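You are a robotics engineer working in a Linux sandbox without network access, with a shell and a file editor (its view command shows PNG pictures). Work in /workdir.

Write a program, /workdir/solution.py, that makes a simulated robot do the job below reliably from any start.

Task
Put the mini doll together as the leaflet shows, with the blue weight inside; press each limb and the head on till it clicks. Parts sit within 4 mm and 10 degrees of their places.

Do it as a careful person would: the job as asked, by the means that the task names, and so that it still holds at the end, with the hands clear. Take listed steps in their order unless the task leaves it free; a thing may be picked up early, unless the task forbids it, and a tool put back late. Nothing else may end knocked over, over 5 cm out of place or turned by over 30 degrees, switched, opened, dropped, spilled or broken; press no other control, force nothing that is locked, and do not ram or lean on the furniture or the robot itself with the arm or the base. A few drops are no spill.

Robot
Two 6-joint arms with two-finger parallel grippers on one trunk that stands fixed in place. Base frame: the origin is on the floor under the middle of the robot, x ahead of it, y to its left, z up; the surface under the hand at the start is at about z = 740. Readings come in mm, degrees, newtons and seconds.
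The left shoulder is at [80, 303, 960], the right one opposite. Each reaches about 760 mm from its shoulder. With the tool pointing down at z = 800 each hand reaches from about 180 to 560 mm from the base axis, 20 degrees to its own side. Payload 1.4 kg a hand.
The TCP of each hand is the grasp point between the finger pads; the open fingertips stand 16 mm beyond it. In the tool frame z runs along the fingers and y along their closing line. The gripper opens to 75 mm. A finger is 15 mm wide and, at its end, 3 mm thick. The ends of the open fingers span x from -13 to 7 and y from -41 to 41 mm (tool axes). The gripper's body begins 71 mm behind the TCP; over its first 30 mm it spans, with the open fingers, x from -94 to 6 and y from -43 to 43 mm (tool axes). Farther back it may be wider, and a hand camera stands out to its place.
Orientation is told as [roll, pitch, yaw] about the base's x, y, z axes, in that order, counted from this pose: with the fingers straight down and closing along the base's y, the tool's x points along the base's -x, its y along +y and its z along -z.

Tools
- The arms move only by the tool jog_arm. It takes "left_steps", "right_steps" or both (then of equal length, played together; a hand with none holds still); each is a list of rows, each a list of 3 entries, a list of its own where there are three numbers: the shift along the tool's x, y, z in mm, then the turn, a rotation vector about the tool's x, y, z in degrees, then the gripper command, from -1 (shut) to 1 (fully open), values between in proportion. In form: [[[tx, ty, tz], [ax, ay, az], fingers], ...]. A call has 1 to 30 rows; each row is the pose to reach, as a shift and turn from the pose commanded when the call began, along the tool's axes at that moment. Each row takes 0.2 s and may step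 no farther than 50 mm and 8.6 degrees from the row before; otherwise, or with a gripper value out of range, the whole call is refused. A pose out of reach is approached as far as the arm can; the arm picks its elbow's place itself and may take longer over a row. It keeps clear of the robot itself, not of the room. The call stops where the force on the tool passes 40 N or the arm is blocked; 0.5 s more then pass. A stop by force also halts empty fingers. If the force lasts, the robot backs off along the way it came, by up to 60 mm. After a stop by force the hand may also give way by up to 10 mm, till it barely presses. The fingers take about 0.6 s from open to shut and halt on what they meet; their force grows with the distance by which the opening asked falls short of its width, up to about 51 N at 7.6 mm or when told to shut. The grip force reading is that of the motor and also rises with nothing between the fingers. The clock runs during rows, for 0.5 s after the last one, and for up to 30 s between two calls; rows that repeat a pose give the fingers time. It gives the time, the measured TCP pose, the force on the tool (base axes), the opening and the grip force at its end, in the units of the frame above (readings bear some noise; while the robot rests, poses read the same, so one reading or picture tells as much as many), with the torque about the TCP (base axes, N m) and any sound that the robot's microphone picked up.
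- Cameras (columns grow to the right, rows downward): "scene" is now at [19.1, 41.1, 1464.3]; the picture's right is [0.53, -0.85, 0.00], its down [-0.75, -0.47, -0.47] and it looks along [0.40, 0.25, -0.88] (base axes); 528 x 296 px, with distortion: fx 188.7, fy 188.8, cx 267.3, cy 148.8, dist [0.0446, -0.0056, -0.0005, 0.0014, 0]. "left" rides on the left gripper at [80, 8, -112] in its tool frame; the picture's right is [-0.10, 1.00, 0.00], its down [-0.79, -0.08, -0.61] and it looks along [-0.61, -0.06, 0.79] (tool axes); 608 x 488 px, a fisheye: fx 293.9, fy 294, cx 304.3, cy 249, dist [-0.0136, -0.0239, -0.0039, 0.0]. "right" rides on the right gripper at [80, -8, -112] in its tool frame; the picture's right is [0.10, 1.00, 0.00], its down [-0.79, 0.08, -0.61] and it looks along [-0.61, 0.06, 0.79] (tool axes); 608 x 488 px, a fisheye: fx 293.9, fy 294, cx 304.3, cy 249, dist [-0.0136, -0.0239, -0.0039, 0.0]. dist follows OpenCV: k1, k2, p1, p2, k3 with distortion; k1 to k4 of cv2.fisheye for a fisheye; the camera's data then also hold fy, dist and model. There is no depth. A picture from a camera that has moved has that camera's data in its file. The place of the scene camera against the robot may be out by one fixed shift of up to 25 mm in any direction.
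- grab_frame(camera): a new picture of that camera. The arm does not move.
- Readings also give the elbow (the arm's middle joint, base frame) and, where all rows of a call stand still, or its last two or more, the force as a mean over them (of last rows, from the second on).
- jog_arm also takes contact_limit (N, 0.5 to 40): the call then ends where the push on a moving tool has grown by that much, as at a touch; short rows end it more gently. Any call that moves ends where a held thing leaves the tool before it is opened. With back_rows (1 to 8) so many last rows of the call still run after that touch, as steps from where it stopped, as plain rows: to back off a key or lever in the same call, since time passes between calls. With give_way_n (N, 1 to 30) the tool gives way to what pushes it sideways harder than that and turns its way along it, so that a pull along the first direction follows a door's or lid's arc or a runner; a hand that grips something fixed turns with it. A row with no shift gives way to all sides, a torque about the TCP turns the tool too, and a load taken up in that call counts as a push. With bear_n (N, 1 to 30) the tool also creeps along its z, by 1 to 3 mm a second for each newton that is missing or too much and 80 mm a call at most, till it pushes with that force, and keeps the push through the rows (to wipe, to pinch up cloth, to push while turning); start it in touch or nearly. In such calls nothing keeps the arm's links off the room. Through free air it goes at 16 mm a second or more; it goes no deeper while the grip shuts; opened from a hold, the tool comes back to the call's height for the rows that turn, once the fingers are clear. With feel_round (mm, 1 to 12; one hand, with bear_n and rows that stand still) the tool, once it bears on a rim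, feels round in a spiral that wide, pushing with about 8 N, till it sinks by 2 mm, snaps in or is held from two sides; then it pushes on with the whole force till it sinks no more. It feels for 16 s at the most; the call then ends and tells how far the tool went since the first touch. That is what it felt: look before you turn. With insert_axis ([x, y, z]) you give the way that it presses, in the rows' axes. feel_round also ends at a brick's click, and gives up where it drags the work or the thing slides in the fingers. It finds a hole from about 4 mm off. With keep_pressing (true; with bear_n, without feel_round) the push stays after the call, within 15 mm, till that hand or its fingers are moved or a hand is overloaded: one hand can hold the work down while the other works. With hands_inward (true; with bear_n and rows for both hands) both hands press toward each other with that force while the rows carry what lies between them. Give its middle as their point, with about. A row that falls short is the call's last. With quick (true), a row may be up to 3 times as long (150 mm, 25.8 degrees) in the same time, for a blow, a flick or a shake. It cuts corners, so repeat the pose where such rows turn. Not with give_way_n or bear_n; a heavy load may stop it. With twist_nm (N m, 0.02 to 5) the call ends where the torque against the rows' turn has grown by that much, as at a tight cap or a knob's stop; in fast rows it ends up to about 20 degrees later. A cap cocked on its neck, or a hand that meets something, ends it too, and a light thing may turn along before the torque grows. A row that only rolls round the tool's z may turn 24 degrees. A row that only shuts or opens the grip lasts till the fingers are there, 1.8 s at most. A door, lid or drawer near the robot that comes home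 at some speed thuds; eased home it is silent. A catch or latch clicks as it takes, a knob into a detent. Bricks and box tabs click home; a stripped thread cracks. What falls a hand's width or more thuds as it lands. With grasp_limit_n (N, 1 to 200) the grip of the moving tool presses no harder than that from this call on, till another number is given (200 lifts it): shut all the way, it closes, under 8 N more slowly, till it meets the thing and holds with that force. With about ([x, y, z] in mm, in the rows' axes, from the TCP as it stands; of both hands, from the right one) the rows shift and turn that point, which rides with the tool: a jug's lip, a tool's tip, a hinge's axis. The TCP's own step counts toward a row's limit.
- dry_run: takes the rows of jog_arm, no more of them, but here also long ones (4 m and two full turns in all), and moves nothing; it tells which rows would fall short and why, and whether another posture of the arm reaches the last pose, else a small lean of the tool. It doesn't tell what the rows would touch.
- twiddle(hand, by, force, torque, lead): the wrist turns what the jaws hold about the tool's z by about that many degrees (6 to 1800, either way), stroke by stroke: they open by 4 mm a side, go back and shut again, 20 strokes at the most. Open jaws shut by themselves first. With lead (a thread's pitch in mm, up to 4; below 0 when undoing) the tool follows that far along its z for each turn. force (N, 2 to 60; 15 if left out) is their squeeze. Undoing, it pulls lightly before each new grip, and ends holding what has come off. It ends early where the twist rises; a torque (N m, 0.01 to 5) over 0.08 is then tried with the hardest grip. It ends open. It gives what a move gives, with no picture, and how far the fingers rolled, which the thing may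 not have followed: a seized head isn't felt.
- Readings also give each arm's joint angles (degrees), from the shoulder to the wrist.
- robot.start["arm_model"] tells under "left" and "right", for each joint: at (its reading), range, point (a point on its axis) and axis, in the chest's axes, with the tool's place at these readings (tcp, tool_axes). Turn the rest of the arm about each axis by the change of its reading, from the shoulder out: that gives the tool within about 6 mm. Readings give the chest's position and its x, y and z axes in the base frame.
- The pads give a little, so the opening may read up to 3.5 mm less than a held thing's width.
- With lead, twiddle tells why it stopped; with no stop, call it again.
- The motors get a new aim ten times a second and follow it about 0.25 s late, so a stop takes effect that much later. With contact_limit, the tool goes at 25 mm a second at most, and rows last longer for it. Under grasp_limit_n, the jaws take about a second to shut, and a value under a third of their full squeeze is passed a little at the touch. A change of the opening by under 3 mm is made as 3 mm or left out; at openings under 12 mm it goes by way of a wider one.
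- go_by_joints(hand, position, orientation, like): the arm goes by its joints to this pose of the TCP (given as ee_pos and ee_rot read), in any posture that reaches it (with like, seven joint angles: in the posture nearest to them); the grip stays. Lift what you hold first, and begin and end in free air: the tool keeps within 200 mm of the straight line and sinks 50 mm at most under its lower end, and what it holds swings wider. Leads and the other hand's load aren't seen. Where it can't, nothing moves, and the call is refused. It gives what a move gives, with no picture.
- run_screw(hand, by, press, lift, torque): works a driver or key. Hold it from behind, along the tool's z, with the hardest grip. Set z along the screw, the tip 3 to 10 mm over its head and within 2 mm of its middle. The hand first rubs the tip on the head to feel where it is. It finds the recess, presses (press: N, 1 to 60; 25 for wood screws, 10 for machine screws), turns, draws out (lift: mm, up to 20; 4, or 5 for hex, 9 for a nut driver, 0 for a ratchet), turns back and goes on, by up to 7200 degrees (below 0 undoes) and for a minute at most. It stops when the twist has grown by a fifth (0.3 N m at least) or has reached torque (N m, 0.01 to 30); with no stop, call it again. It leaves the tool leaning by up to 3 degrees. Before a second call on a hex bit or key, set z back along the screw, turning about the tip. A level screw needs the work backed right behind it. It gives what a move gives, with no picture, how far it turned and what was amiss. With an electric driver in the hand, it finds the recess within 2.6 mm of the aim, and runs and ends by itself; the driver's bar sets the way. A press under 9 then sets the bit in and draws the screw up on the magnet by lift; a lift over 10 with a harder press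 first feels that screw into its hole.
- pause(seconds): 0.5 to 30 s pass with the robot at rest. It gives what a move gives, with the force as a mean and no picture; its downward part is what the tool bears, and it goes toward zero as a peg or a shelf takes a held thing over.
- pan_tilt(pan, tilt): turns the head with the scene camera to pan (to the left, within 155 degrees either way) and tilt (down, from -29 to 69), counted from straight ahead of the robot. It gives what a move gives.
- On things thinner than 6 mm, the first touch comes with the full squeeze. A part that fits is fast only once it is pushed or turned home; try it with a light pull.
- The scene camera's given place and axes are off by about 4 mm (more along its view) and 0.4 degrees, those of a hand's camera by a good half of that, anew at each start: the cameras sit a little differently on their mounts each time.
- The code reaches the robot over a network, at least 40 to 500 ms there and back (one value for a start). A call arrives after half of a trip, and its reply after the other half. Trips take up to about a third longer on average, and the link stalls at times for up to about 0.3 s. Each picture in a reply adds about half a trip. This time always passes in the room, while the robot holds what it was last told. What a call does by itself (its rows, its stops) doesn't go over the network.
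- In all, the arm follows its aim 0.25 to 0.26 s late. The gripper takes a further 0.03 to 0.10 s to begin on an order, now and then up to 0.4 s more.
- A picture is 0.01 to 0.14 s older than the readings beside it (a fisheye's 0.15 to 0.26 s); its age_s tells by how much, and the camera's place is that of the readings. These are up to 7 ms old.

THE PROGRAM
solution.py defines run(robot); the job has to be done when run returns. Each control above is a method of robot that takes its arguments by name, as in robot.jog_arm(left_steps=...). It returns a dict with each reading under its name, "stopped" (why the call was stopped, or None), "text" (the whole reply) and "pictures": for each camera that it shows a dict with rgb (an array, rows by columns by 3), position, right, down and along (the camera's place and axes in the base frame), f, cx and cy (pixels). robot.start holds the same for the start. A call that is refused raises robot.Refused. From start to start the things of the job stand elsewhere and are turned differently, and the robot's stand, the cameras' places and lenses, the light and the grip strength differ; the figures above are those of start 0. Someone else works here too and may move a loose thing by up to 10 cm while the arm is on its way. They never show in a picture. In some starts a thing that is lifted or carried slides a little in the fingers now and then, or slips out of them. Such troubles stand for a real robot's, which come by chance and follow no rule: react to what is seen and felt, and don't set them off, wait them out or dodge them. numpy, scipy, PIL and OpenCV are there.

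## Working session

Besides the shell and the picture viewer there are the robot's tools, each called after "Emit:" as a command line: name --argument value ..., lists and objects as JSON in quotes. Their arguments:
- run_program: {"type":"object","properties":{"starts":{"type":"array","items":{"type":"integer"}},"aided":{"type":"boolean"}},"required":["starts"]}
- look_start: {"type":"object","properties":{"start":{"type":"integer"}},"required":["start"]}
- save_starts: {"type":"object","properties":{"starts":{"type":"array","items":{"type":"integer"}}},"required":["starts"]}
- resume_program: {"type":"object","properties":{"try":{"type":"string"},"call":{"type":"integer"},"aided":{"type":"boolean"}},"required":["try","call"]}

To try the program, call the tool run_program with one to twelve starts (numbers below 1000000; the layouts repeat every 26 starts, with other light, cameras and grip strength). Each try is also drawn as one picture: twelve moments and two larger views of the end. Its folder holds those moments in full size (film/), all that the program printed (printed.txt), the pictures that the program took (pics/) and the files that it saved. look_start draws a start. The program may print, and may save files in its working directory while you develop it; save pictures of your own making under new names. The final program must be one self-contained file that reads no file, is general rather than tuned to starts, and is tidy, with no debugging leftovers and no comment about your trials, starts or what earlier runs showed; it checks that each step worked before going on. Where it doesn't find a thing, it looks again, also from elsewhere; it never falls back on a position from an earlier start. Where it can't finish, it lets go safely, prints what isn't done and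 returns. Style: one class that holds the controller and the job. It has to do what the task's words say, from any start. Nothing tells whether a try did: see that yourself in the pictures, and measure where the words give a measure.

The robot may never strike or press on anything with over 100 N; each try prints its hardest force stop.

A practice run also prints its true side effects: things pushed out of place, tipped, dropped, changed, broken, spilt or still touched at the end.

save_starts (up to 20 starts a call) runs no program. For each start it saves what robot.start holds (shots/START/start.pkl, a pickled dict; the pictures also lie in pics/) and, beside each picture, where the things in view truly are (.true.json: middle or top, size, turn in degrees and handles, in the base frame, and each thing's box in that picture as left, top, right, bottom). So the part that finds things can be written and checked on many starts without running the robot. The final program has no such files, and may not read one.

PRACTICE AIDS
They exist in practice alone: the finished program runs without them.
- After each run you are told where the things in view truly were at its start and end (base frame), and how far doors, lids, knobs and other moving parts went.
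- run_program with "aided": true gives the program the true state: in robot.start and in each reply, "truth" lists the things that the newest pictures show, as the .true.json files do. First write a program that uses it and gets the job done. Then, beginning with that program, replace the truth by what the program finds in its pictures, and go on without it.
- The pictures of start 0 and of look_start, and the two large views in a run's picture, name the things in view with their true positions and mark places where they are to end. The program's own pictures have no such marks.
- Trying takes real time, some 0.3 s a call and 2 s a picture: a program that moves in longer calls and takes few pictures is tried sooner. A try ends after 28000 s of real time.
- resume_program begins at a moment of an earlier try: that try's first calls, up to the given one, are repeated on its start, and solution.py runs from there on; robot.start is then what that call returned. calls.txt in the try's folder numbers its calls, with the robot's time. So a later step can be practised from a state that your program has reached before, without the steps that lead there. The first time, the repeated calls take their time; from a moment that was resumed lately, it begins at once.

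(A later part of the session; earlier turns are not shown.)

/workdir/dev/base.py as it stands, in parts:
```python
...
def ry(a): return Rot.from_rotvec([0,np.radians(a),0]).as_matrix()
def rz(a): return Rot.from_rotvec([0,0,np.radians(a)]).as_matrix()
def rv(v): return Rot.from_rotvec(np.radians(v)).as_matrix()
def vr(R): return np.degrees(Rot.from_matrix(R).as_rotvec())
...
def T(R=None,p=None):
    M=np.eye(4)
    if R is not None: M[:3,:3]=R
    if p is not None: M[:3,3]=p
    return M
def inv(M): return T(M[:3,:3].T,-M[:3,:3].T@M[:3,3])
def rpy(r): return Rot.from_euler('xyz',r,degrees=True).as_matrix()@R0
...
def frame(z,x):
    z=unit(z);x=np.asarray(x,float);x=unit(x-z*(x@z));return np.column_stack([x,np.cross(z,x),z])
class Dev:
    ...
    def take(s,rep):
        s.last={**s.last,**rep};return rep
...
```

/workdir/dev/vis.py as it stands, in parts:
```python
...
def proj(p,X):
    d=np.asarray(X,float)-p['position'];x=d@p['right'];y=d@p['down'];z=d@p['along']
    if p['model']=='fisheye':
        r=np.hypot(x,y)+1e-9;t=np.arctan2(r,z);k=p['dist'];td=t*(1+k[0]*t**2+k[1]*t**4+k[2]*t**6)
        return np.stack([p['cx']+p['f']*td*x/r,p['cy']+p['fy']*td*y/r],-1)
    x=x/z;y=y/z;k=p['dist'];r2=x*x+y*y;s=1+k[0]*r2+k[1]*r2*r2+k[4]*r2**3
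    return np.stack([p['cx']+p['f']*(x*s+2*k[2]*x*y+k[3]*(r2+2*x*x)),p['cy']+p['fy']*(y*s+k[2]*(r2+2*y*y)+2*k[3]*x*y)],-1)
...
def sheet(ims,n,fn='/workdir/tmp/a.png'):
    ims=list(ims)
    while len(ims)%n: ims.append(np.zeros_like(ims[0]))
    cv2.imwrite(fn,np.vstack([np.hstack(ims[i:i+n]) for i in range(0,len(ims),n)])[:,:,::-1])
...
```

View /workdir/tmp/a.png

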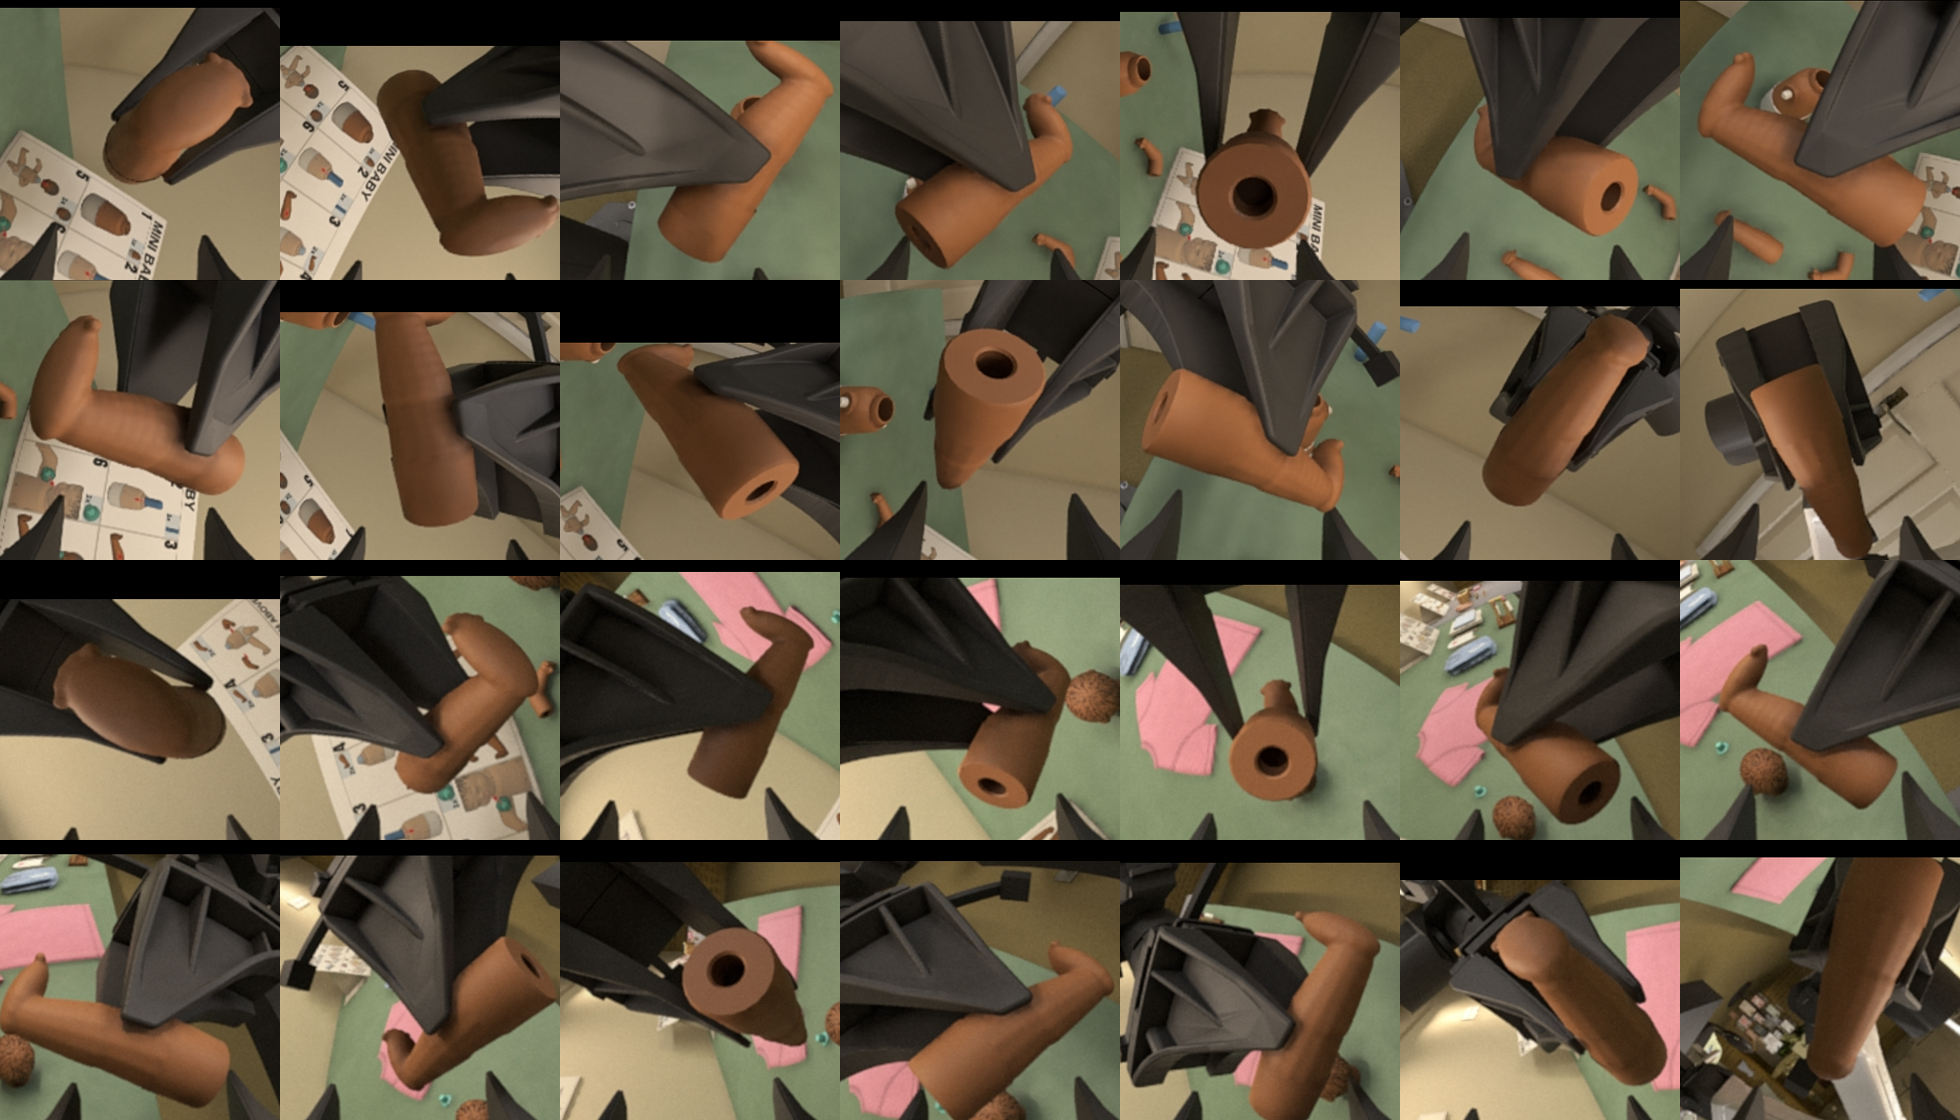

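View /workdir/tmp/b.png

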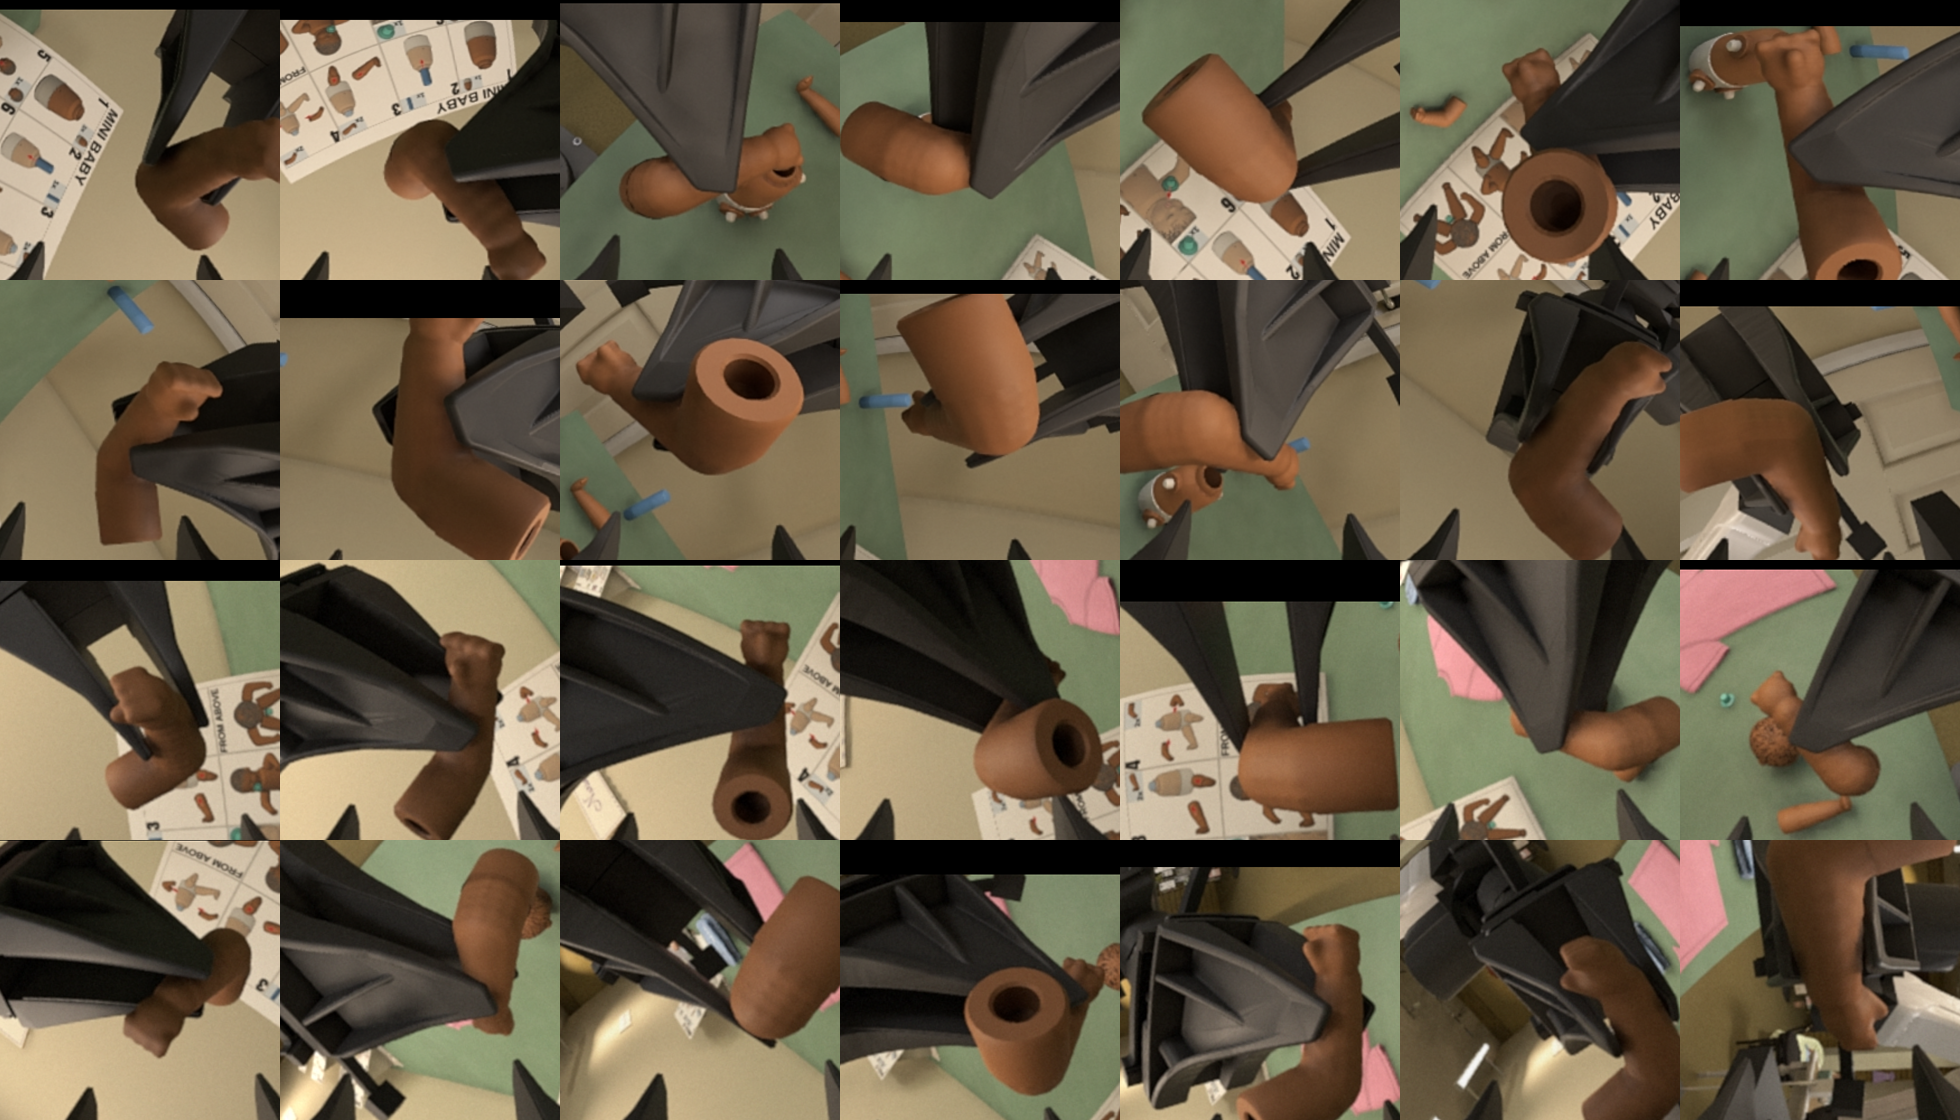

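View /workdir/tmp/c.png

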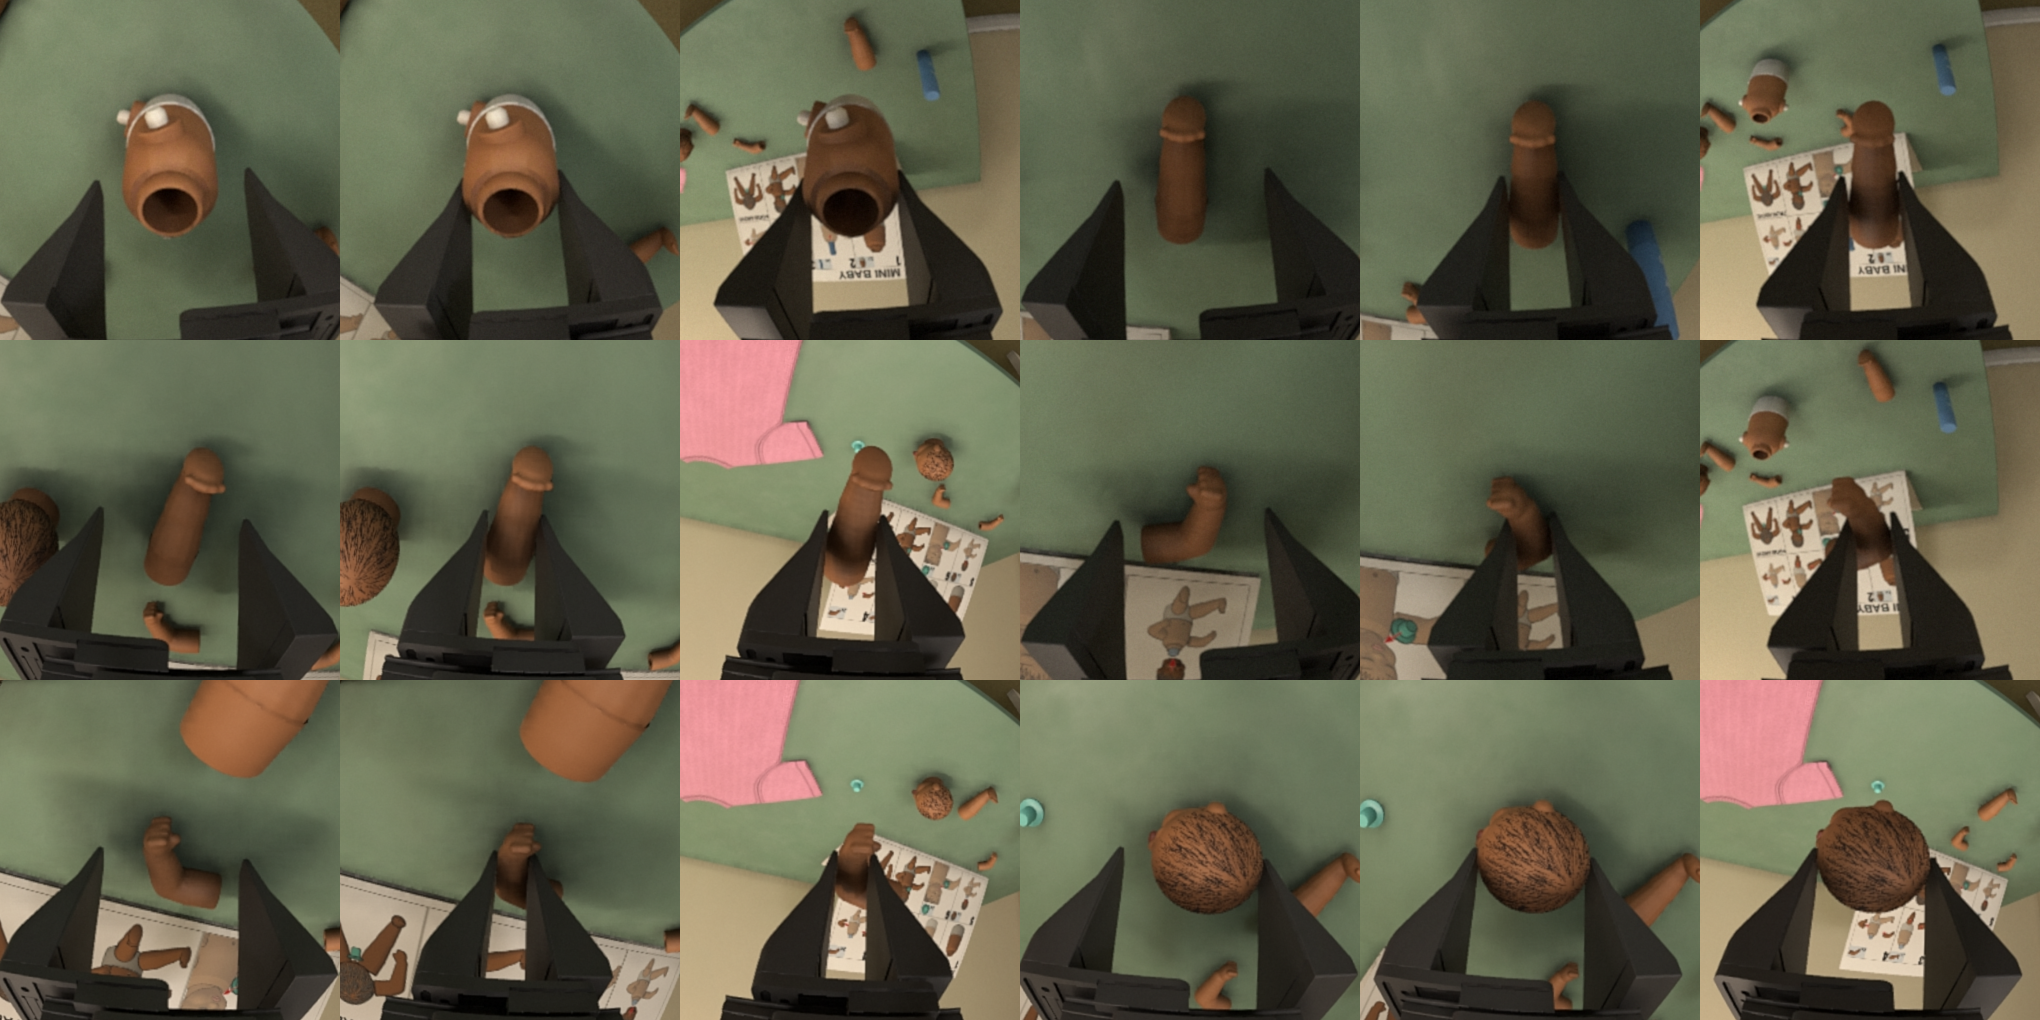

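```bash
cd /workdir; python3 -c "
exec(open('dev/vis.py').read())
o=[];
for s in range(30):
    d=pickle.load(open(f'shots/{s}/start.pkl','rb'))
    r=[]
    for c in ['left','right','scene']:
        im=d['pictures'][c]['rgb'].astype(float)
        g=(im[...,1]>im[...,0]*1.08)&(im[...,1]>im[...,2]*1.08)&(im[...,1]>40)
        k=(im[...,0]>im[...,1]*1.4)&(im[...,1]>im[...,2]*1.2)&(im[...,0]>60)
        r.append('%s %s'%(np.median(im[g],0).astype(int),np.median(im[k],0).astype(int) if k.sum()>20 else '-'))
    if s<14: print(s,' | '.join(r))
    o.append(cv2.resize(d['pictures']['left']['rgb'],None,fx=.5,fy=.5,interpolation=cv2.INTER_AREA))
sheet(o,6)
"
```

```text
0 [114 127 102] [128  84  56] | [113 125  99] [123  81  53] | [123 135 104] [138  92  61]
1 [157 186 161] [120  82  51] | [83 93 73] [94 63 41] | [169 186 149] [161 110  71]
2 [108 131 119] [115  81  60] | [142 166 143] [138  95  67] | [130 149 123] [123  85  60]
3 [124 136 110] [140  91  60] | [149 167 132] [143  97  63] | [142 161 134] [130  89  63]
4 [125 153 136] [79 55 36] | [152 178 153] [143 101  69] | [153 181 158] [124  87  61]
5 [110 127 104] [134  91  62] | [101 122  96] [133  94  61] | [116 136 106] [123  85  55]
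6 [119 144 126] [122  85  61] | [141 163 141] [145 100  69] | [128 144 123] [128  86  62]
7 [115 129  99] [112  73  46] | [117 136 105] [112  76  48] | [110 129  99] [116  80  52]
8 [145 171 140] [163 114  77] | [113 130 107] [114  77  51] | [129 158 135] [112  78  54]
9 [128 145 116] [124  85  57] | [147 174 143] [151 106  70] | [133 155 128] [140  97  67]
10 [125 151 128] [139  98  68] | [122 144 120] [117  81  55] | [132 153 125] [131  90  64]
11 [134 156 128] [141  96  65] | [116 141 120] [120  84  57] | [141 162 137] [137  94  66]
12 [162 177 144] [171 114  74] | [163 180 147] [172 116  78] | [151 171 142] [135  92  62]
13 [125 144 120] [131  89  62] | [143 159 129] [139  93  61] | [126 148 125] [126  87  62]
```

View /workdir/tmp/a.png

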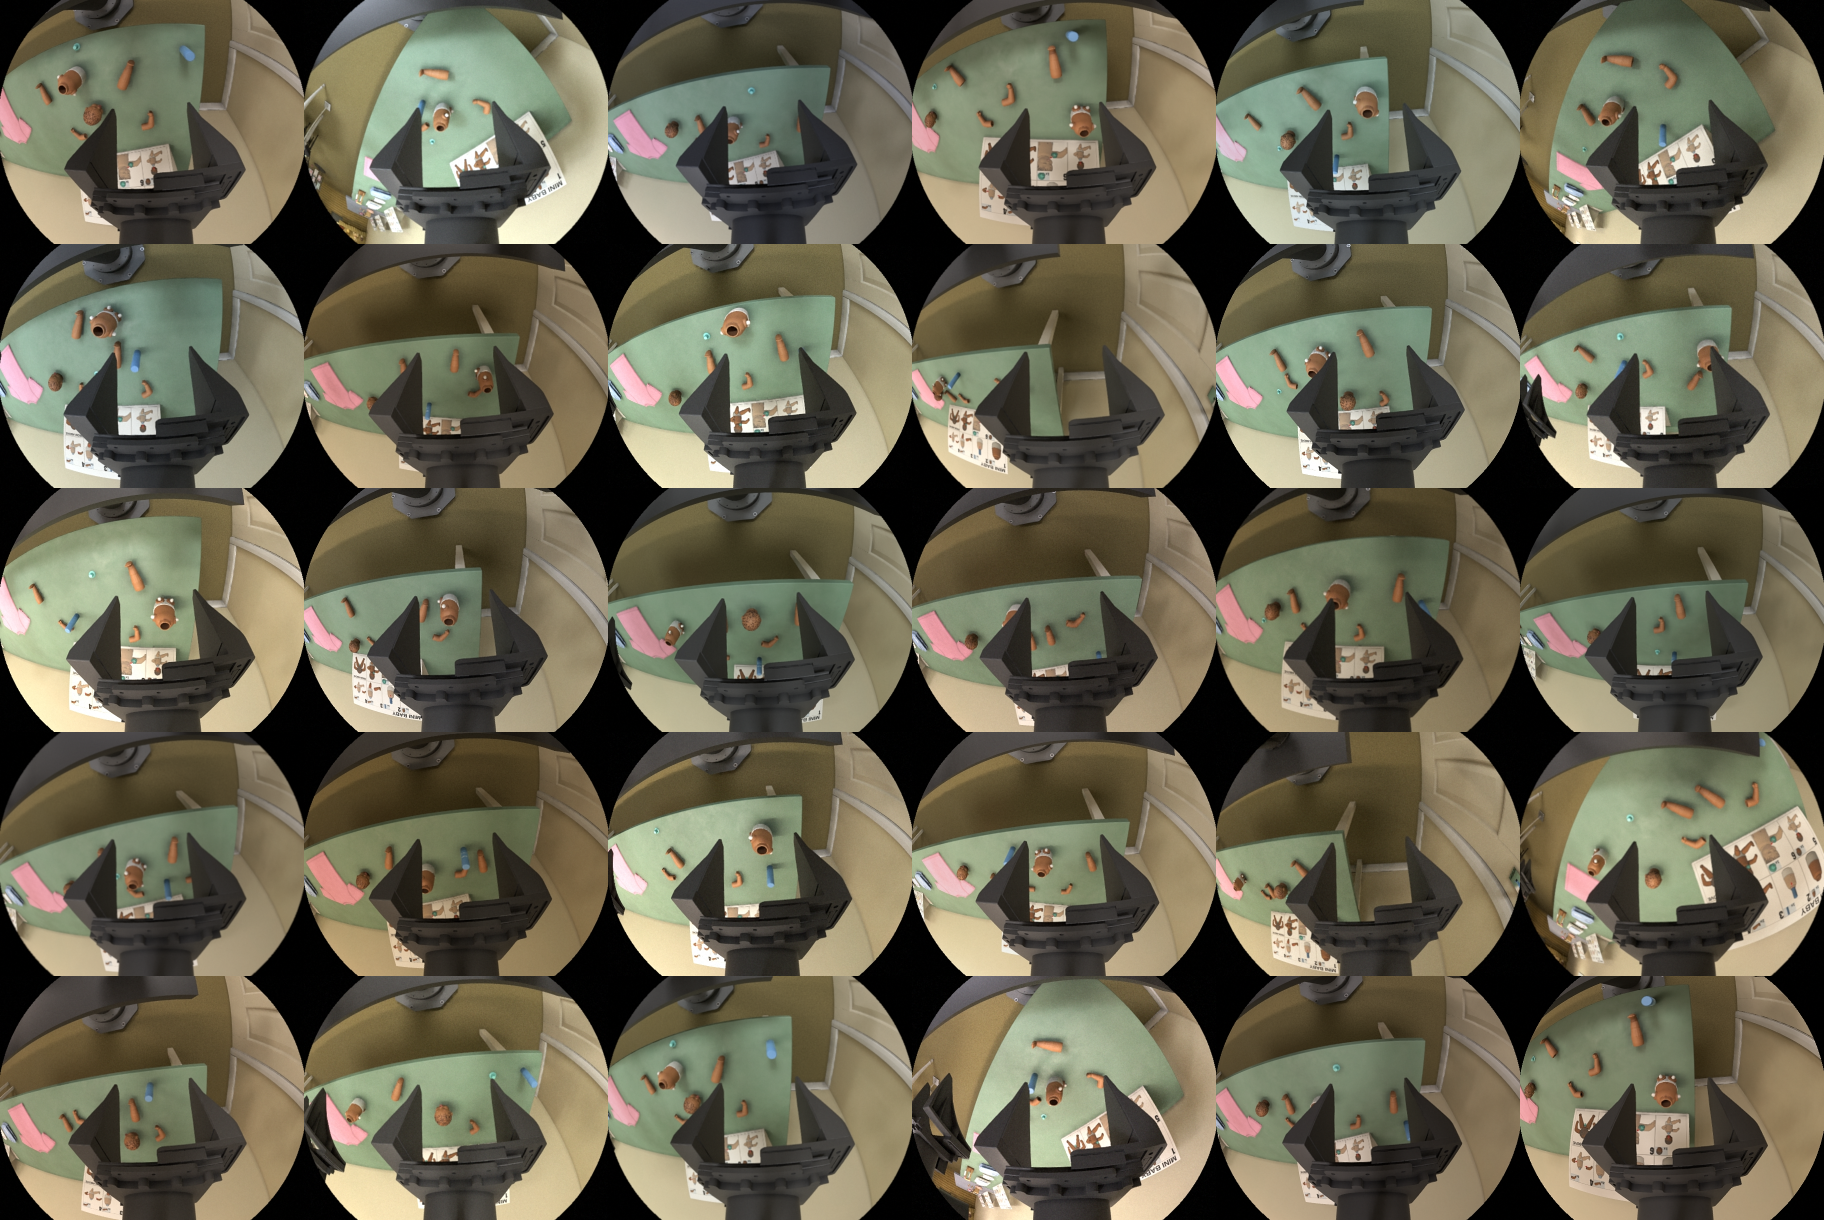

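```bash
cd /workdir; cat > dev/eng.py <<'E'
from types import SimpleNamespace as NS
from scipy.interpolate import PchipInterpolator
from scipy import ndimage
SKIN,WHITE,HAIR,BLUE,TEAL,LIPS=1,2,3,4,5,6
def smooth(rows,n):
    rows=np.asarray(rows,float);k=np.arange(len(rows))
    return PchipInterpolator(k,rows)(np.linspace(0,k[-1],n*k[-1]+1))
def linear(rows,n):
    rows=np.asarray(rows,float);k=np.arange(len(rows));t=np.linspace(0,k[-1],n*k[-1]+1)
    return np.stack([np.interp(t,k,c) for c in rows.T],1)
def loft(c,u,v,n,cap=True):
    """grid of points: rings with centre c and half axes u, v; closed at both ends"""
    a=np.arange(n)*2*np.pi/n;k=1+(np.pi/n)**2/3
    G=c[:,None]+k*(np.cos(a)[:,None]*u[:,None]+np.sin(a)[:,None]*v[:,None])
    return np.concatenate([(c[0]+(G[0]-c[0])*.01)[None],G,(c[-1]+(G[-1]-c[-1])*.01)[None]])
def lathe(rows,n,M=np.eye(4)):
    """rows: z, half x, half y[, centre x]"""
    rows=np.asarray(rows,float);o=np.zeros(len(rows));x=rows[:,3] if rows.shape[1]>3 else o
    G=loft(np.c_[x,o,rows[:,0]],np.c_[rows[:,1],o,o],np.c_[o,rows[:,2],o],n)
    return G@M[:3,:3].T+M[:3,3]
def egg(c,r,turn=(0,0,0),n=20):
    a=np.linspace(.12,np.pi-.12,n//2+1)
    return lathe(np.c_[-np.cos(a)*r[2],np.sin(a)*r[0],np.sin(a)*r[1]],n,T(rv(turn),c))
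def edges_of(G,mat):
    """mesh edges of one grid: middle, the two face normals, length, materials, way from face 1 to face 2"""
    Gn=np.roll(G,-1,1)
    N=np.cross(Gn[1:]-G[:-1],G[1:]-Gn[:-1]);C=(G[1:]+G[:-1]+Gn[1:]+Gn[:-1])/4
    N/=np.linalg.norm(N,axis=2,keepdims=True)+1e-12
    if ((C-C.mean((0,1)))*N).sum()<0: N=-N
    m=np.broadcast_to(np.asarray(mat).reshape(-1,1),N.shape[:2]) if not callable(mat) else mat(C)
    f=lambda A:A.reshape(-1,*A.shape[2:])
    along=[(G[1:]+G[:-1])/2,np.roll(N,1,1),N,np.linalg.norm(G[1:]-G[:-1],axis=2),np.roll(m,1,1),m,C-np.roll(C,1,1)]
    ring=[(G+Gn)[1:-1]/2,N[:-1],N[1:],np.linalg.norm(Gn-G,axis=2)[1:-1],m[:-1],m[1:],C[1:]-C[:-1]]
    return [np.concatenate([f(a),f(b)]) for a,b in zip(along,ring)],C,m
VOX=.7
def make(pieces,vox=True):
    E=[edges_of(G,m) for G,m in pieces]
    p,n1,n2,l,m1,m2,way=[np.concatenate(x) for x in zip(*[e[0] for e in E])]
    M=NS(p=p,n1=n1,n2=n2,len=l,m1=m1,m2=m2,way=way,pieces=pieces)
    if not vox: return M
    M.lo=p.min(0)-3;shape=np.ceil((p.max(0)+3-M.lo)/VOX).astype(int);M.grid=np.zeros(shape,np.uint8)
    for (G,_),(_,C,m) in zip(pieces,E):
        def fine(A,ax,k): 
            t=np.arange((A.shape[ax]-1)*k+1)/k;i=np.minimum(t.astype(int),A.shape[ax]-2);w=(t-i).reshape([-1 if d==ax else 1 for d in range(3)])
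            return A.take(i,ax)*(1-w)+A.take(i+1,ax)*w,i
        Gc=np.concatenate([G,G[:,:1]],1)
        pts=[];lab=[]
        for i in range(len(G)-1):
            S=Gc[i:i+2]
            S,_=fine(S,0,int(np.linalg.norm(S[1]-S[0],axis=1).max()/VOX*2)+1)
            S,j=fine(S,1,int(np.linalg.norm(np.diff(S,axis=1),axis=2).max()/VOX*2)+1)
            pts.append(S.reshape(-1,3));lab.append(np.broadcast_to(m[i][j],S.shape[:2]).ravel())
        I=((np.concatenate(pts)-M.lo)/VOX).astype(int);a=I.min(0)-1;b=I.max(0)+2
        shell=np.zeros(b-a,np.uint8);shell[tuple((I-a).T)]=np.concatenate(lab)
        solid=ndimage.binary_fill_holes(shell>0)
        shell[solid&(shell==0)]=np.bincount(m.ravel()).argmax()
        sub=M.grid[a[0]:b[0],a[1]:b[1],a[2]:b[2]];sub[(shell>0)&(sub==0)]=shell[(shell>0)&(sub==0)]
    M.mid=(p.min(0)+p.max(0))/2;M.rad=np.linalg.norm(p-M.mid,axis=1).max()+1
    return M
def cast(M,P,rays):
    """first hit of camera rays on model M at pose P (camera frame): distance and material"""
    o=-P[:3,:3].T@P[:3,3];d=rays@P[:3,:3]
    dist=np.full(len(d),np.inf);mat=np.zeros(len(d),np.uint8)
    mid=d@(M.mid-o);near=np.where((M.mid-o)@(M.mid-o)-mid**2<M.rad**2)[0]
    if len(near):
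        t=mid[near,None]+np.arange(-M.rad,M.rad,1.2)
        I=(((o-M.lo)+t[...,None]*d[near,None])/VOX).astype(int)
        I=np.clip(I,0,np.array(M.grid.shape)-1);v=M.grid[I[...,0],I[...,1],I[...,2]]*(t>0)
        k=(v>0).argmax(1);r=np.arange(len(near));mat[near]=v[r,k];dist[near]=np.where(v[r,k]>0,t[r,k],np.inf)
    return dist,mat
def sig(x): return 1/(1+np.exp(-np.clip(x,-30,30)))
def table_gain(rgb):
    im=cv2.blur(rgb,(5,5)).astype(np.float32)[::3,::3]
    g=(im[...,1]>im[...,0]*1.05)&(im[...,1]>im[...,2]*1.05)&(im[...,1]>50)
    if g.sum()<500: return None
    m=np.median(im[g]/im[g][:,1:2],0);return np.array([.84,1,.84])/m
def view(pic,gain):
    V=NS(f=pic['f'],fy=pic['fy'],cx=pic['cx'],cy=pic['cy'],k=np.asarray(pic['dist']),fish=pic['model']=='fisheye',rgb=pic['rgb'])
    V.pose=T(frame(pic['along'],pic['right']),pic['position'])
    im=(pic['rgb']*gain).astype(np.float32);R,G,B=cv2.split(cv2.GaussianBlur(im,(0,0),.7))
    u=np.log((R+4)/(G+4));v=np.log((B+4)/(G+4));Y=(R+G+B)/3
    green=sig((-u-.06)/.025)*sig((-v-.04)/.03)*sig((Y-14)/3)*sig((u+.36)/.03)
    ref=np.median(Y[green>.8]) if (green>.8).sum()>2000 else 110.
    y=Y/ref
    V.P={SKIN:sig((u-.27)/.04)*sig((-v-.14)/.05),
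         WHITE:sig((u+.07)/.025)*sig((.2-u)/.04)*sig((y-.55)/.08)*sig((v+.27)/.04)*sig((.12-v)/.04),
         HAIR:sig((u-.1)/.05)*sig((1.0-y)/.1)*sig((-v-.05)/.05),
         BLUE:sig((v-.12)/.04)*sig((-u-.14)/.04),
         TEAL:sig((-u-.3)/.035)*sig((v+.2)/.04)*sig((.1-v)/.04)}
    V.P[LIPS]=sig((u-.3)/.04)
    V.P[HAIR]=np.maximum(V.P[HAIR],V.P[SKIN])
    V.green=green;V.dark=sig((.62-y)/.06)*sig((.2-u)/.04)*sig((u+.085)/.02)*sig((v+.28)/.05)
    R,G,B=cv2.split(im);V.col=cv2.merge([.12*(R+G+B),R-G,.5*(G-B)])
    V.u,V.v,V.y=u,v,y
    return V
def pix(V,X):
    x,y,z=X[...,0],X[...,1],X[...,2];k=V.k
    if V.fish:
        r=np.hypot(x,y)+1e-9;t=np.arctan2(r,z);s=t*(1+t*t*(k[0]+t*t*(k[1]+t*t*(k[2]+t*t*k[3]))))/r*np.where(t<1.45,1,9)
        return np.stack([V.cx+V.f*s*x+V.dx,V.cy+V.fy*s*y+V.dx],-1) if hasattr(V,'dx') else np.stack([V.cx+V.f*s*x,V.cy+V.fy*s*y],-1)
    z=np.maximum(z,1e-3);x=x/z;y=y/z;r=np.minimum(x*x+y*y,4);s=1+r*(k[0]+r*(k[1]+r*k[4]))
    return np.stack([V.cx+V.f*(x*s+2*k[2]*x*y+k[3]*(r+2*x*x)),V.cy+V.fy*(y*s+k[2]*(r+2*y*y)+2*k[3]*x*y)],-1)
def samp(im,uv):
    uv=uv.astype(np.float32)
    if uv.ndim==2: return samp(im,uv[:,None])[:,0]
    return cv2.remap(im,uv[...,0],uv[...,1],cv2.INTER_LINEAR)
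def contour(bodies,i):
    """visible outline points of body i; bodies = [(model, pose in camera frame)]"""
    M,P=bodies[i];o=-P[:3,:3].T@P[:3,3];d=M.p-o
    f1=np.einsum('ij,ij->i',d,M.n1);f2=np.einsum('ij,ij->i',d,M.n2)
    rim=(f1*f2<0);mark=(M.m1!=M.m2)&(f1<0)&(f2<0)&((M.m1==WHITE)|(M.m2==WHITE))
    k=np.where((rim|mark)&(M.len>.15))[0];f1,f2,rim,e=f1[k],f2[k],rim[k],d[k]/np.linalg.norm(d[k],axis=1,keepdims=True)
    n=np.abs(f2)[:,None]*M.n1[k]+np.abs(f1)[:,None]*M.n2[k]
    mat=np.where(f1<0,M.m1[k],M.m2[k])
    tan=np.cross(M.way[k],M.n1[k]+M.n2[k]);side=np.cross(tan,e)
    side*=np.sign((side*M.way[k]).sum(1)*np.where(M.m1[k]==WHITE,-1,1))[:,None]
    n=np.where(rim[:,None],n,side);mat=np.where(rim,mat,SKIN)
    n/=np.linalg.norm(n,axis=1,keepdims=True)+1e-12
    tan/=np.linalg.norm(tan,axis=1,keepdims=True)+1e-12
    length=M.len[k]*np.abs((tan*np.cross(n,e)).sum(1))
    X=M.p[k]@P[:3,:3].T+P[:3,3];n=n@P[:3,:3].T;r=np.linalg.norm(X,axis=1)
    ray=X+1.3*n;ray/=np.linalg.norm(ray,axis=1,keepdims=True)
    dist=np.full(len(k),np.inf);back=np.zeros(len(k),int)
    for Mj,Pj in bodies:
        dj,mj=cast(Mj,Pj,ray);back=np.where(dj<dist,mj,back);dist=np.minimum(dist,dj)
    same=(back==mat)|(np.isin(back,(SKIN,HAIR,LIPS))&np.isin(mat,(SKIN,HAIR,LIPS)))
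    face=-np.maximum(f1,f2)/r
    ok=np.where(rim,(dist>r-1.5)&~same,(dist>r-5)&(back==WHITE)&(face>.25))
    return NS(k=k[ok],X=X[ok],n=n[ok],mat=mat[ok],back=back[ok],len=length[ok]*294/r[ok])
def measure(V,C,L):
    """seek each outline point's edge within L pixels; gives plane normals and weights"""
    r=np.linalg.norm(C.X,axis=1,keepdims=True);e=C.X/r
    if not len(e): C.N=C.n;C.w=C.s=np.zeros(0);return C
    s=np.arange(-L-5,L+5.01,.5);uv=pix(V,e[:,None]+s[:,None]*C.n[:,None]/V.f)
    P=np.zeros(uv.shape[:2],np.float32)
    for m in np.unique(C.mat): P[C.mat==m]=samp(V.P[m],uv[C.mat==m])
    col=samp(V.col,uv);dark=samp(V.dark,uv);h,w=V.dark.shape
    inside=(uv[...,0]>1)&(uv[...,0]<w-2)&(uv[...,1]>1)&(uv[...,1]<h-2)
    if V.fish: inside&=np.hypot(uv[...,0]-V.cx,uv[...,1]-V.cy)<300
    n=len(s);j=np.arange(8,n-8)
    mean=lambda A,a,b:sum(A[:,j+t] for t in range(a,b+1))/(b-a+1)
    diff=mean(col,-4,-2)-mean(col,2,4);size=np.linalg.norm(diff,axis=2)
    score=np.clip(mean(P,-6,-3)-mean(P,3,6),0,1)*inside[:,j-8]*inside[:,j+8]*size/(size+15)
    best=(score*np.exp(-.5*(s[j]/(L+1))**2)).argmax(1);a=np.arange(len(e));b=j[best]
    way=diff[a,best]/(size[a,best,None]+1e-6)
    g=-np.einsum('ijk,ik->ij',col[:,2:]-col[:,:-2],way)
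    t=b[:,None]+np.arange(-3,4);b=t[a,g[a[:,None],t-1].argmax(1)]
    t=b[:,None]+np.arange(-3,4);gg=g[a[:,None],t-1];gg=np.clip(gg-.4*gg.max(1,keepdims=True),0,None)+1e-9
    C.s=(gg*s[t]).sum(1)/gg.sum(1)
    q=score[a,best]*(1-mean(dark,3,8)[a,best])
    C.q=np.clip((q-.15)/.3,0,1);C.w=C.q*np.minimum(C.len,4);C.hid=dark[:,n//2-5]
    C.N=C.n-C.s[:,None]/V.f*e
    return C
def resid(C,X,f=294):
    r=np.linalg.norm(X,axis=1);res=f*(C.N*X).sum(1)/r
    return res,f/r[:,None]*C.N
def twist(x,c=np.zeros(3)):
    R=rv(x[3:]);return T(R,x[:3]+c-R@c)
def fit1(V,M,P,Ls=(24,16,10,6,4,3,2,2),sd=(15,15,15,8,8,8),others=()):
    P0=P.copy()
    for L in Ls:
        C=measure(V,contour([(M,P),*others],0),L)
        for it in range(3):
            X=M.p[C.k]@P[:3,:3].T+P[:3,3];c=P[:3,:3]@M.mid+P[:3,3]
            res,g=resid(C,X);J=np.c_[g,np.cross(X-c,g)*np.pi/180]
            sg=max(.4,L/4);w=C.w/(1+(res/sg)**2)**(1 if it==0 else 1.5)/sg**2/6
            e=np.r_[c-(P0[:3,:3]@M.mid+P0[:3,3]),vr(P[:3,:3]@P0[:3,:3].T)];W=1/np.array(sd,float)**2
            x=-np.linalg.solve(J.T@(J*w[:,None])+np.diag(W),J.T@(w*res)+W*e);P=twist(x,c)@P
    C.res=resid(C,M.p[C.k]@P[:3,:3].T+P[:3,3])[0]
    return P,C
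def overlay(V,bodies,r=130,out=400,c=None,L=3):
    if c is None: M,P=bodies[0];c=pix(V,P[:3,:3]@M.mid+P[:3,3])
    A=np.array([[2*r/out,0,c[0]-r],[0,2*r/out,c[1]-r]])
    im=cv2.warpAffine(V.rgb,A,(out,out),flags=cv2.INTER_CUBIC|cv2.WARP_INVERSE_MAP)
    for i in range(len(bodies)):
        C=measure(V,contour(bodies,i),L)
        if not len(C.k): continue
        uv=(pix(V,C.X)-c+r)*out/2/r
        for p,q,s in zip(uv,C.q,C.s):
            cv2.circle(im,(int(round(p[0])),int(round(p[1]))),0,(80,80,255) if q<.3 else (0,255,0) if abs(s)<.8 else (255,0,0),-1 if out<0 else 2)
    return im
E
cat > dev/shapes.py <<'E'
def stud(face,az,br,pr,pl,ch,depth,n=28):
    M=T(rz(az)@ry(90),face)
    rows=np.array([[-depth,br],[-depth/2,br],[-depth/4,br],[-.6,br],[0,br-.6],[0,pr+.01],[(pl-ch)/2,pr],[pl-ch,pr],[pl,pr-ch*.55]])
    return lathe(rows[:,[0,1,1]],n,M),[SKIN]*6+[WHITE]*4
TORSO=dict(
 za=[2,10,18,27],  dtop=[35.],
 a1=[25.5,27.5,28.5,28.7,28.3],b1=[22,24,24.7,24.7,24.3],foot=[22.,19.],
 a2=[27.6,26.5,25,23.5,22.5,20.5,17,14.3],b2=[23.6,23,21.5,20,19,17.5,15.5,14.3],neck=[14.,13.3],
 hip=[24.,14.,14.,25.,12.,4.,8.,2.5],sho=[0.,27.,72.,90.,10.,4.,8.,2.5])
def torso(p):
    lo=smooth(np.c_[np.r_[2,10,18,27,p['dtop']],p['b1'],p['a1']],3)
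    hi=smooth(np.c_[np.r_[p['dtop'][0]+.3,45,56,67,75,81,86,89],p['b2'],p['a2']],3)
    n=p['neck']
    rows=np.vstack([[0,p['foot'][1],p['foot'][0]],lo,hi,[92,n[0],n[0]],[95,n[0],n[0]],[96,n[1],n[1]]])
    mats=[SKIN]+[WHITE]*(len(lo)+1)+[SKIN]*(len(hi)+3)
    o=[(lathe(rows,72),mats)]
    for s in(1,-1):
        h=p['hip'];o.append(stud([h[0],s*h[1],h[2]],s*h[3],*h[4:],10))
        h=p['sho'];o.append(stud([h[0],s*h[1],h[2]],s*h[3],*h[4:],9))
    return o
LEG=dict(w=[12.3,13.2,13.4,13,12,10.8,9.8,8.8,7.8,7.2],h=[12.3,13.2,13.4,13,12,10.8,9.8,8.8,7.8,7.2],c=[0,0,0,0,-.5,-1,-1.5,-2,-2.],
 foot=[76,5,6,8.5,15,8.],toe=[79,19,2,6.5,2.5])
def leg(p):
    r=smooth(np.c_[[0,7,15,24,33,42,50,58,66,74],p['h'],p['w'],np.r_[0,p['c']]],4)
    f=p['foot'];t=p['toe']
    return [(lathe(r,40,T(np.array([[0,0,1],[0,-1,0],[1,0,0.]]))),SKIN),(egg([f[0],0,f[1]],f[2:5],[0,f[5],0],32),SKIN),(egg([t[0],0,t[1]],t[2:5],n=16),SKIN)]
ARM=dict(x=[7,15,23,30,33,34,34.5,34.5,34],y=[0,0,1,4,10,18,27,35,42],z=[0,0,0,0,0,0,0,0,0.],
 a=[10,10.5,10.5,10,9.5,8.7,8,7.2,6.5,6],b=[10,10.5,10.5,10,9.5,8.7,8,7.2,6.5,6],
 palm=[33.5,46,0,6.5,6.5,6.5],fing=[32,51,0,4.5,3,6.5],thumb=[27.5,47,2,3,3,3.])
ARM_TURN=[0,0,2,15,45,72,84,88,90,92]
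def arm(p,s=1):
    r=smooth(np.c_[np.r_[0,p['x']],np.r_[0,p['y']],np.r_[0,p['z']],p['a'],p['b'],np.radians(ARM_TURN)],4);o=0*r[:,0]
    G=[loft(r[:,:3],np.c_[-np.sin(r[:,5]),np.cos(r[:,5]),o]*r[:,3:4],np.c_[o,o,r[:,4]],36)]
    G+=[egg(p[k][:3],p[k][3:]) for k in('palm','fing','thumb')]
    return [(g*[1,s,1],SKIN) for g in G]
HEAD=dict(collar=[17.5,17.5],skull=[0,40,29,27.5,28],face=[7,25,21,20,18],cheek=[14,12,24,11,10,10],chin=[20,13,7,9,6],ear=[-1,27.5,33,4.5,4,7],
 nose=[28,29,3.5,4.5,3.5],lips=[29,20,3.5,5,3])
def head(p):
    c=p['collar'];mid=lambda k,n:egg([p[k][0],0,p[k][1]],p[k][2:],n=n)
    o=[(lathe([[0,c[0],c[0]],[4,*[(2*c[0]+c[1])/3]*2],[8,*[(c[0]+2*c[1])/3]*2],[12,c[1],c[1]],[17,c[1],c[1]]],48),SKIN),
       (mid('skull',72),lambda C:np.where(C[...,2]>32+.6*C[...,0],HAIR,SKIN)),(mid('face',48),SKIN),(mid('chin',24),SKIN),(mid('nose',16),SKIN),(mid('lips',16),LIPS)]
    for s in(1,-1):
        for k in('cheek','ear'): o.append((egg(np.array(p[k][:3])*[1,s,1],p[k][3:],n=24),SKIN))
    return o
def weight(p=None): return [(lathe(np.r_[[[0,9.5,9.5]],linear([[1,10.5,10.5],[81,10.5,10.5]],20),[[82,9.5,9.5]]],36),BLUE)]
SOOTH=dict(r=[10.5,10.5,7,4.7,4.3],z=[2,3.5,5])
def soother(p):
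    r=p['r'];z=p['z']
    rows=np.array([[0,r[0]],[z[0],r[1]],[z[1],r[2]],[z[2],r[3]],[10,(r[3]+r[4])/2],[15,r[4]]])
    return [(lathe(rows[:,[0,1,1]],32),TEAL)]
E
cat > dev/t1.py <<'E'
exec(open('dev/vis.py').read());exec(open('dev/eng.py').read());exec(open('dev/shapes.py').read())
def gains(L):
    return {c:np.median([g for g in (table_gain(l['pic']['rgb']) for l in L if l['cam']==c) if g is not None],0) for c in {l['cam'] for l in L}}
def rd(l,h): return T(rpy(l['read'][h+'_ee_rot']),l['read'][h+'_ee_pos'])
def true_pose(t):
    c=np.array(t['centre'],float);n=t['name'].split()[-1]
    if n=='torso' or n=='head': return n,T(rz(t['yaw']-90),[c[0],c[1],740])
    if n=='leg': R=rz(t['yaw']+180);return n,T(R,[c[0],c[1],753.5]-R@[41,0,0])
    if n=='arm':
        s=1 if t['tilt']==94 else -1
        R=rz(t['yaw']-90*s);return n+('L' if s<0 else 'R'),T(R,[c[0],c[1],750.5]-R@[22,s*21,0])
    return n,T(None,[c[0],c[1],740])
def collect():
    S={}
    L=pickle.load(open('runs/005_start0/log.pkl','rb'));g=gains(L)
    for l in L:
        n,P=true_pose(l['t']);V=view(l['pic'],g[l['cam']]);S.setdefault(n,[]).append([V,inv(V.pose)@P,'table'])
    L=pickle.load(open('runs/007_start16/log.pkl','rb'));g=gains(L)
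    for l in L:
        V=view(l['pic'],g[l['cam']])
        if l['tag'].endswith(' pre'):
            G=rd(l,l['cam']);t=min([t for t in l['truth'] if t['name']==l['tag'][:-4]],key=lambda t:np.linalg.norm(t['centre']-G[:3,3]))
            n,P=true_pose(t);held=inv(G)@P;S.setdefault(n,[]).append([V,inv(V.pose)@P,'table'])
        elif 'holder' in l and l['tag']!='gripper':
            S[n].append([V,inv(V.pose)@rd(l,l['holder'])@held,'air'])
    return S
if __name__=='__main__':
    t=time.time()
    Ms=dict(torso=make(torso(TORSO)),leg=make(leg(LEG)),armR=make(arm(ARM,1)),armL=make(arm(ARM,-1)),head=make(head(HEAD)),weight=make(weight()),soother=make(soother(SOOTH)))
    print(time.time()-t,{k:len(m.p) for k,m in Ms.items()})
    S=collect();print({k:len(v) for k,v in S.items()})
    o=[]
    for n in S:
        for V,P,_ in [S[n][0],S[n][-1],S[n][-3]]:
            o.append(overlay(V,[(Ms[n],P)],out=300));t=time.time();P,C=fit1(V,Ms[n],P);o.append(overlay(V,[(Ms[n],P)],out=300))
    print(time.time()-t)
    sheet(o,6)
E
python3 dev/t1.py
```

```text
0.16647934913635254 {'torso': 7816, 'leg': 4424, 'armR': 4080, 'armL': 4080, 'head': 12224, 'weight': 1692, 'soother': 416}
{'torso': 20, 'weight': 5, 'leg': 40, 'armL': 19, 'head': 20, 'soother': 5, 'armR': 15}
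0.02361130714416504
```

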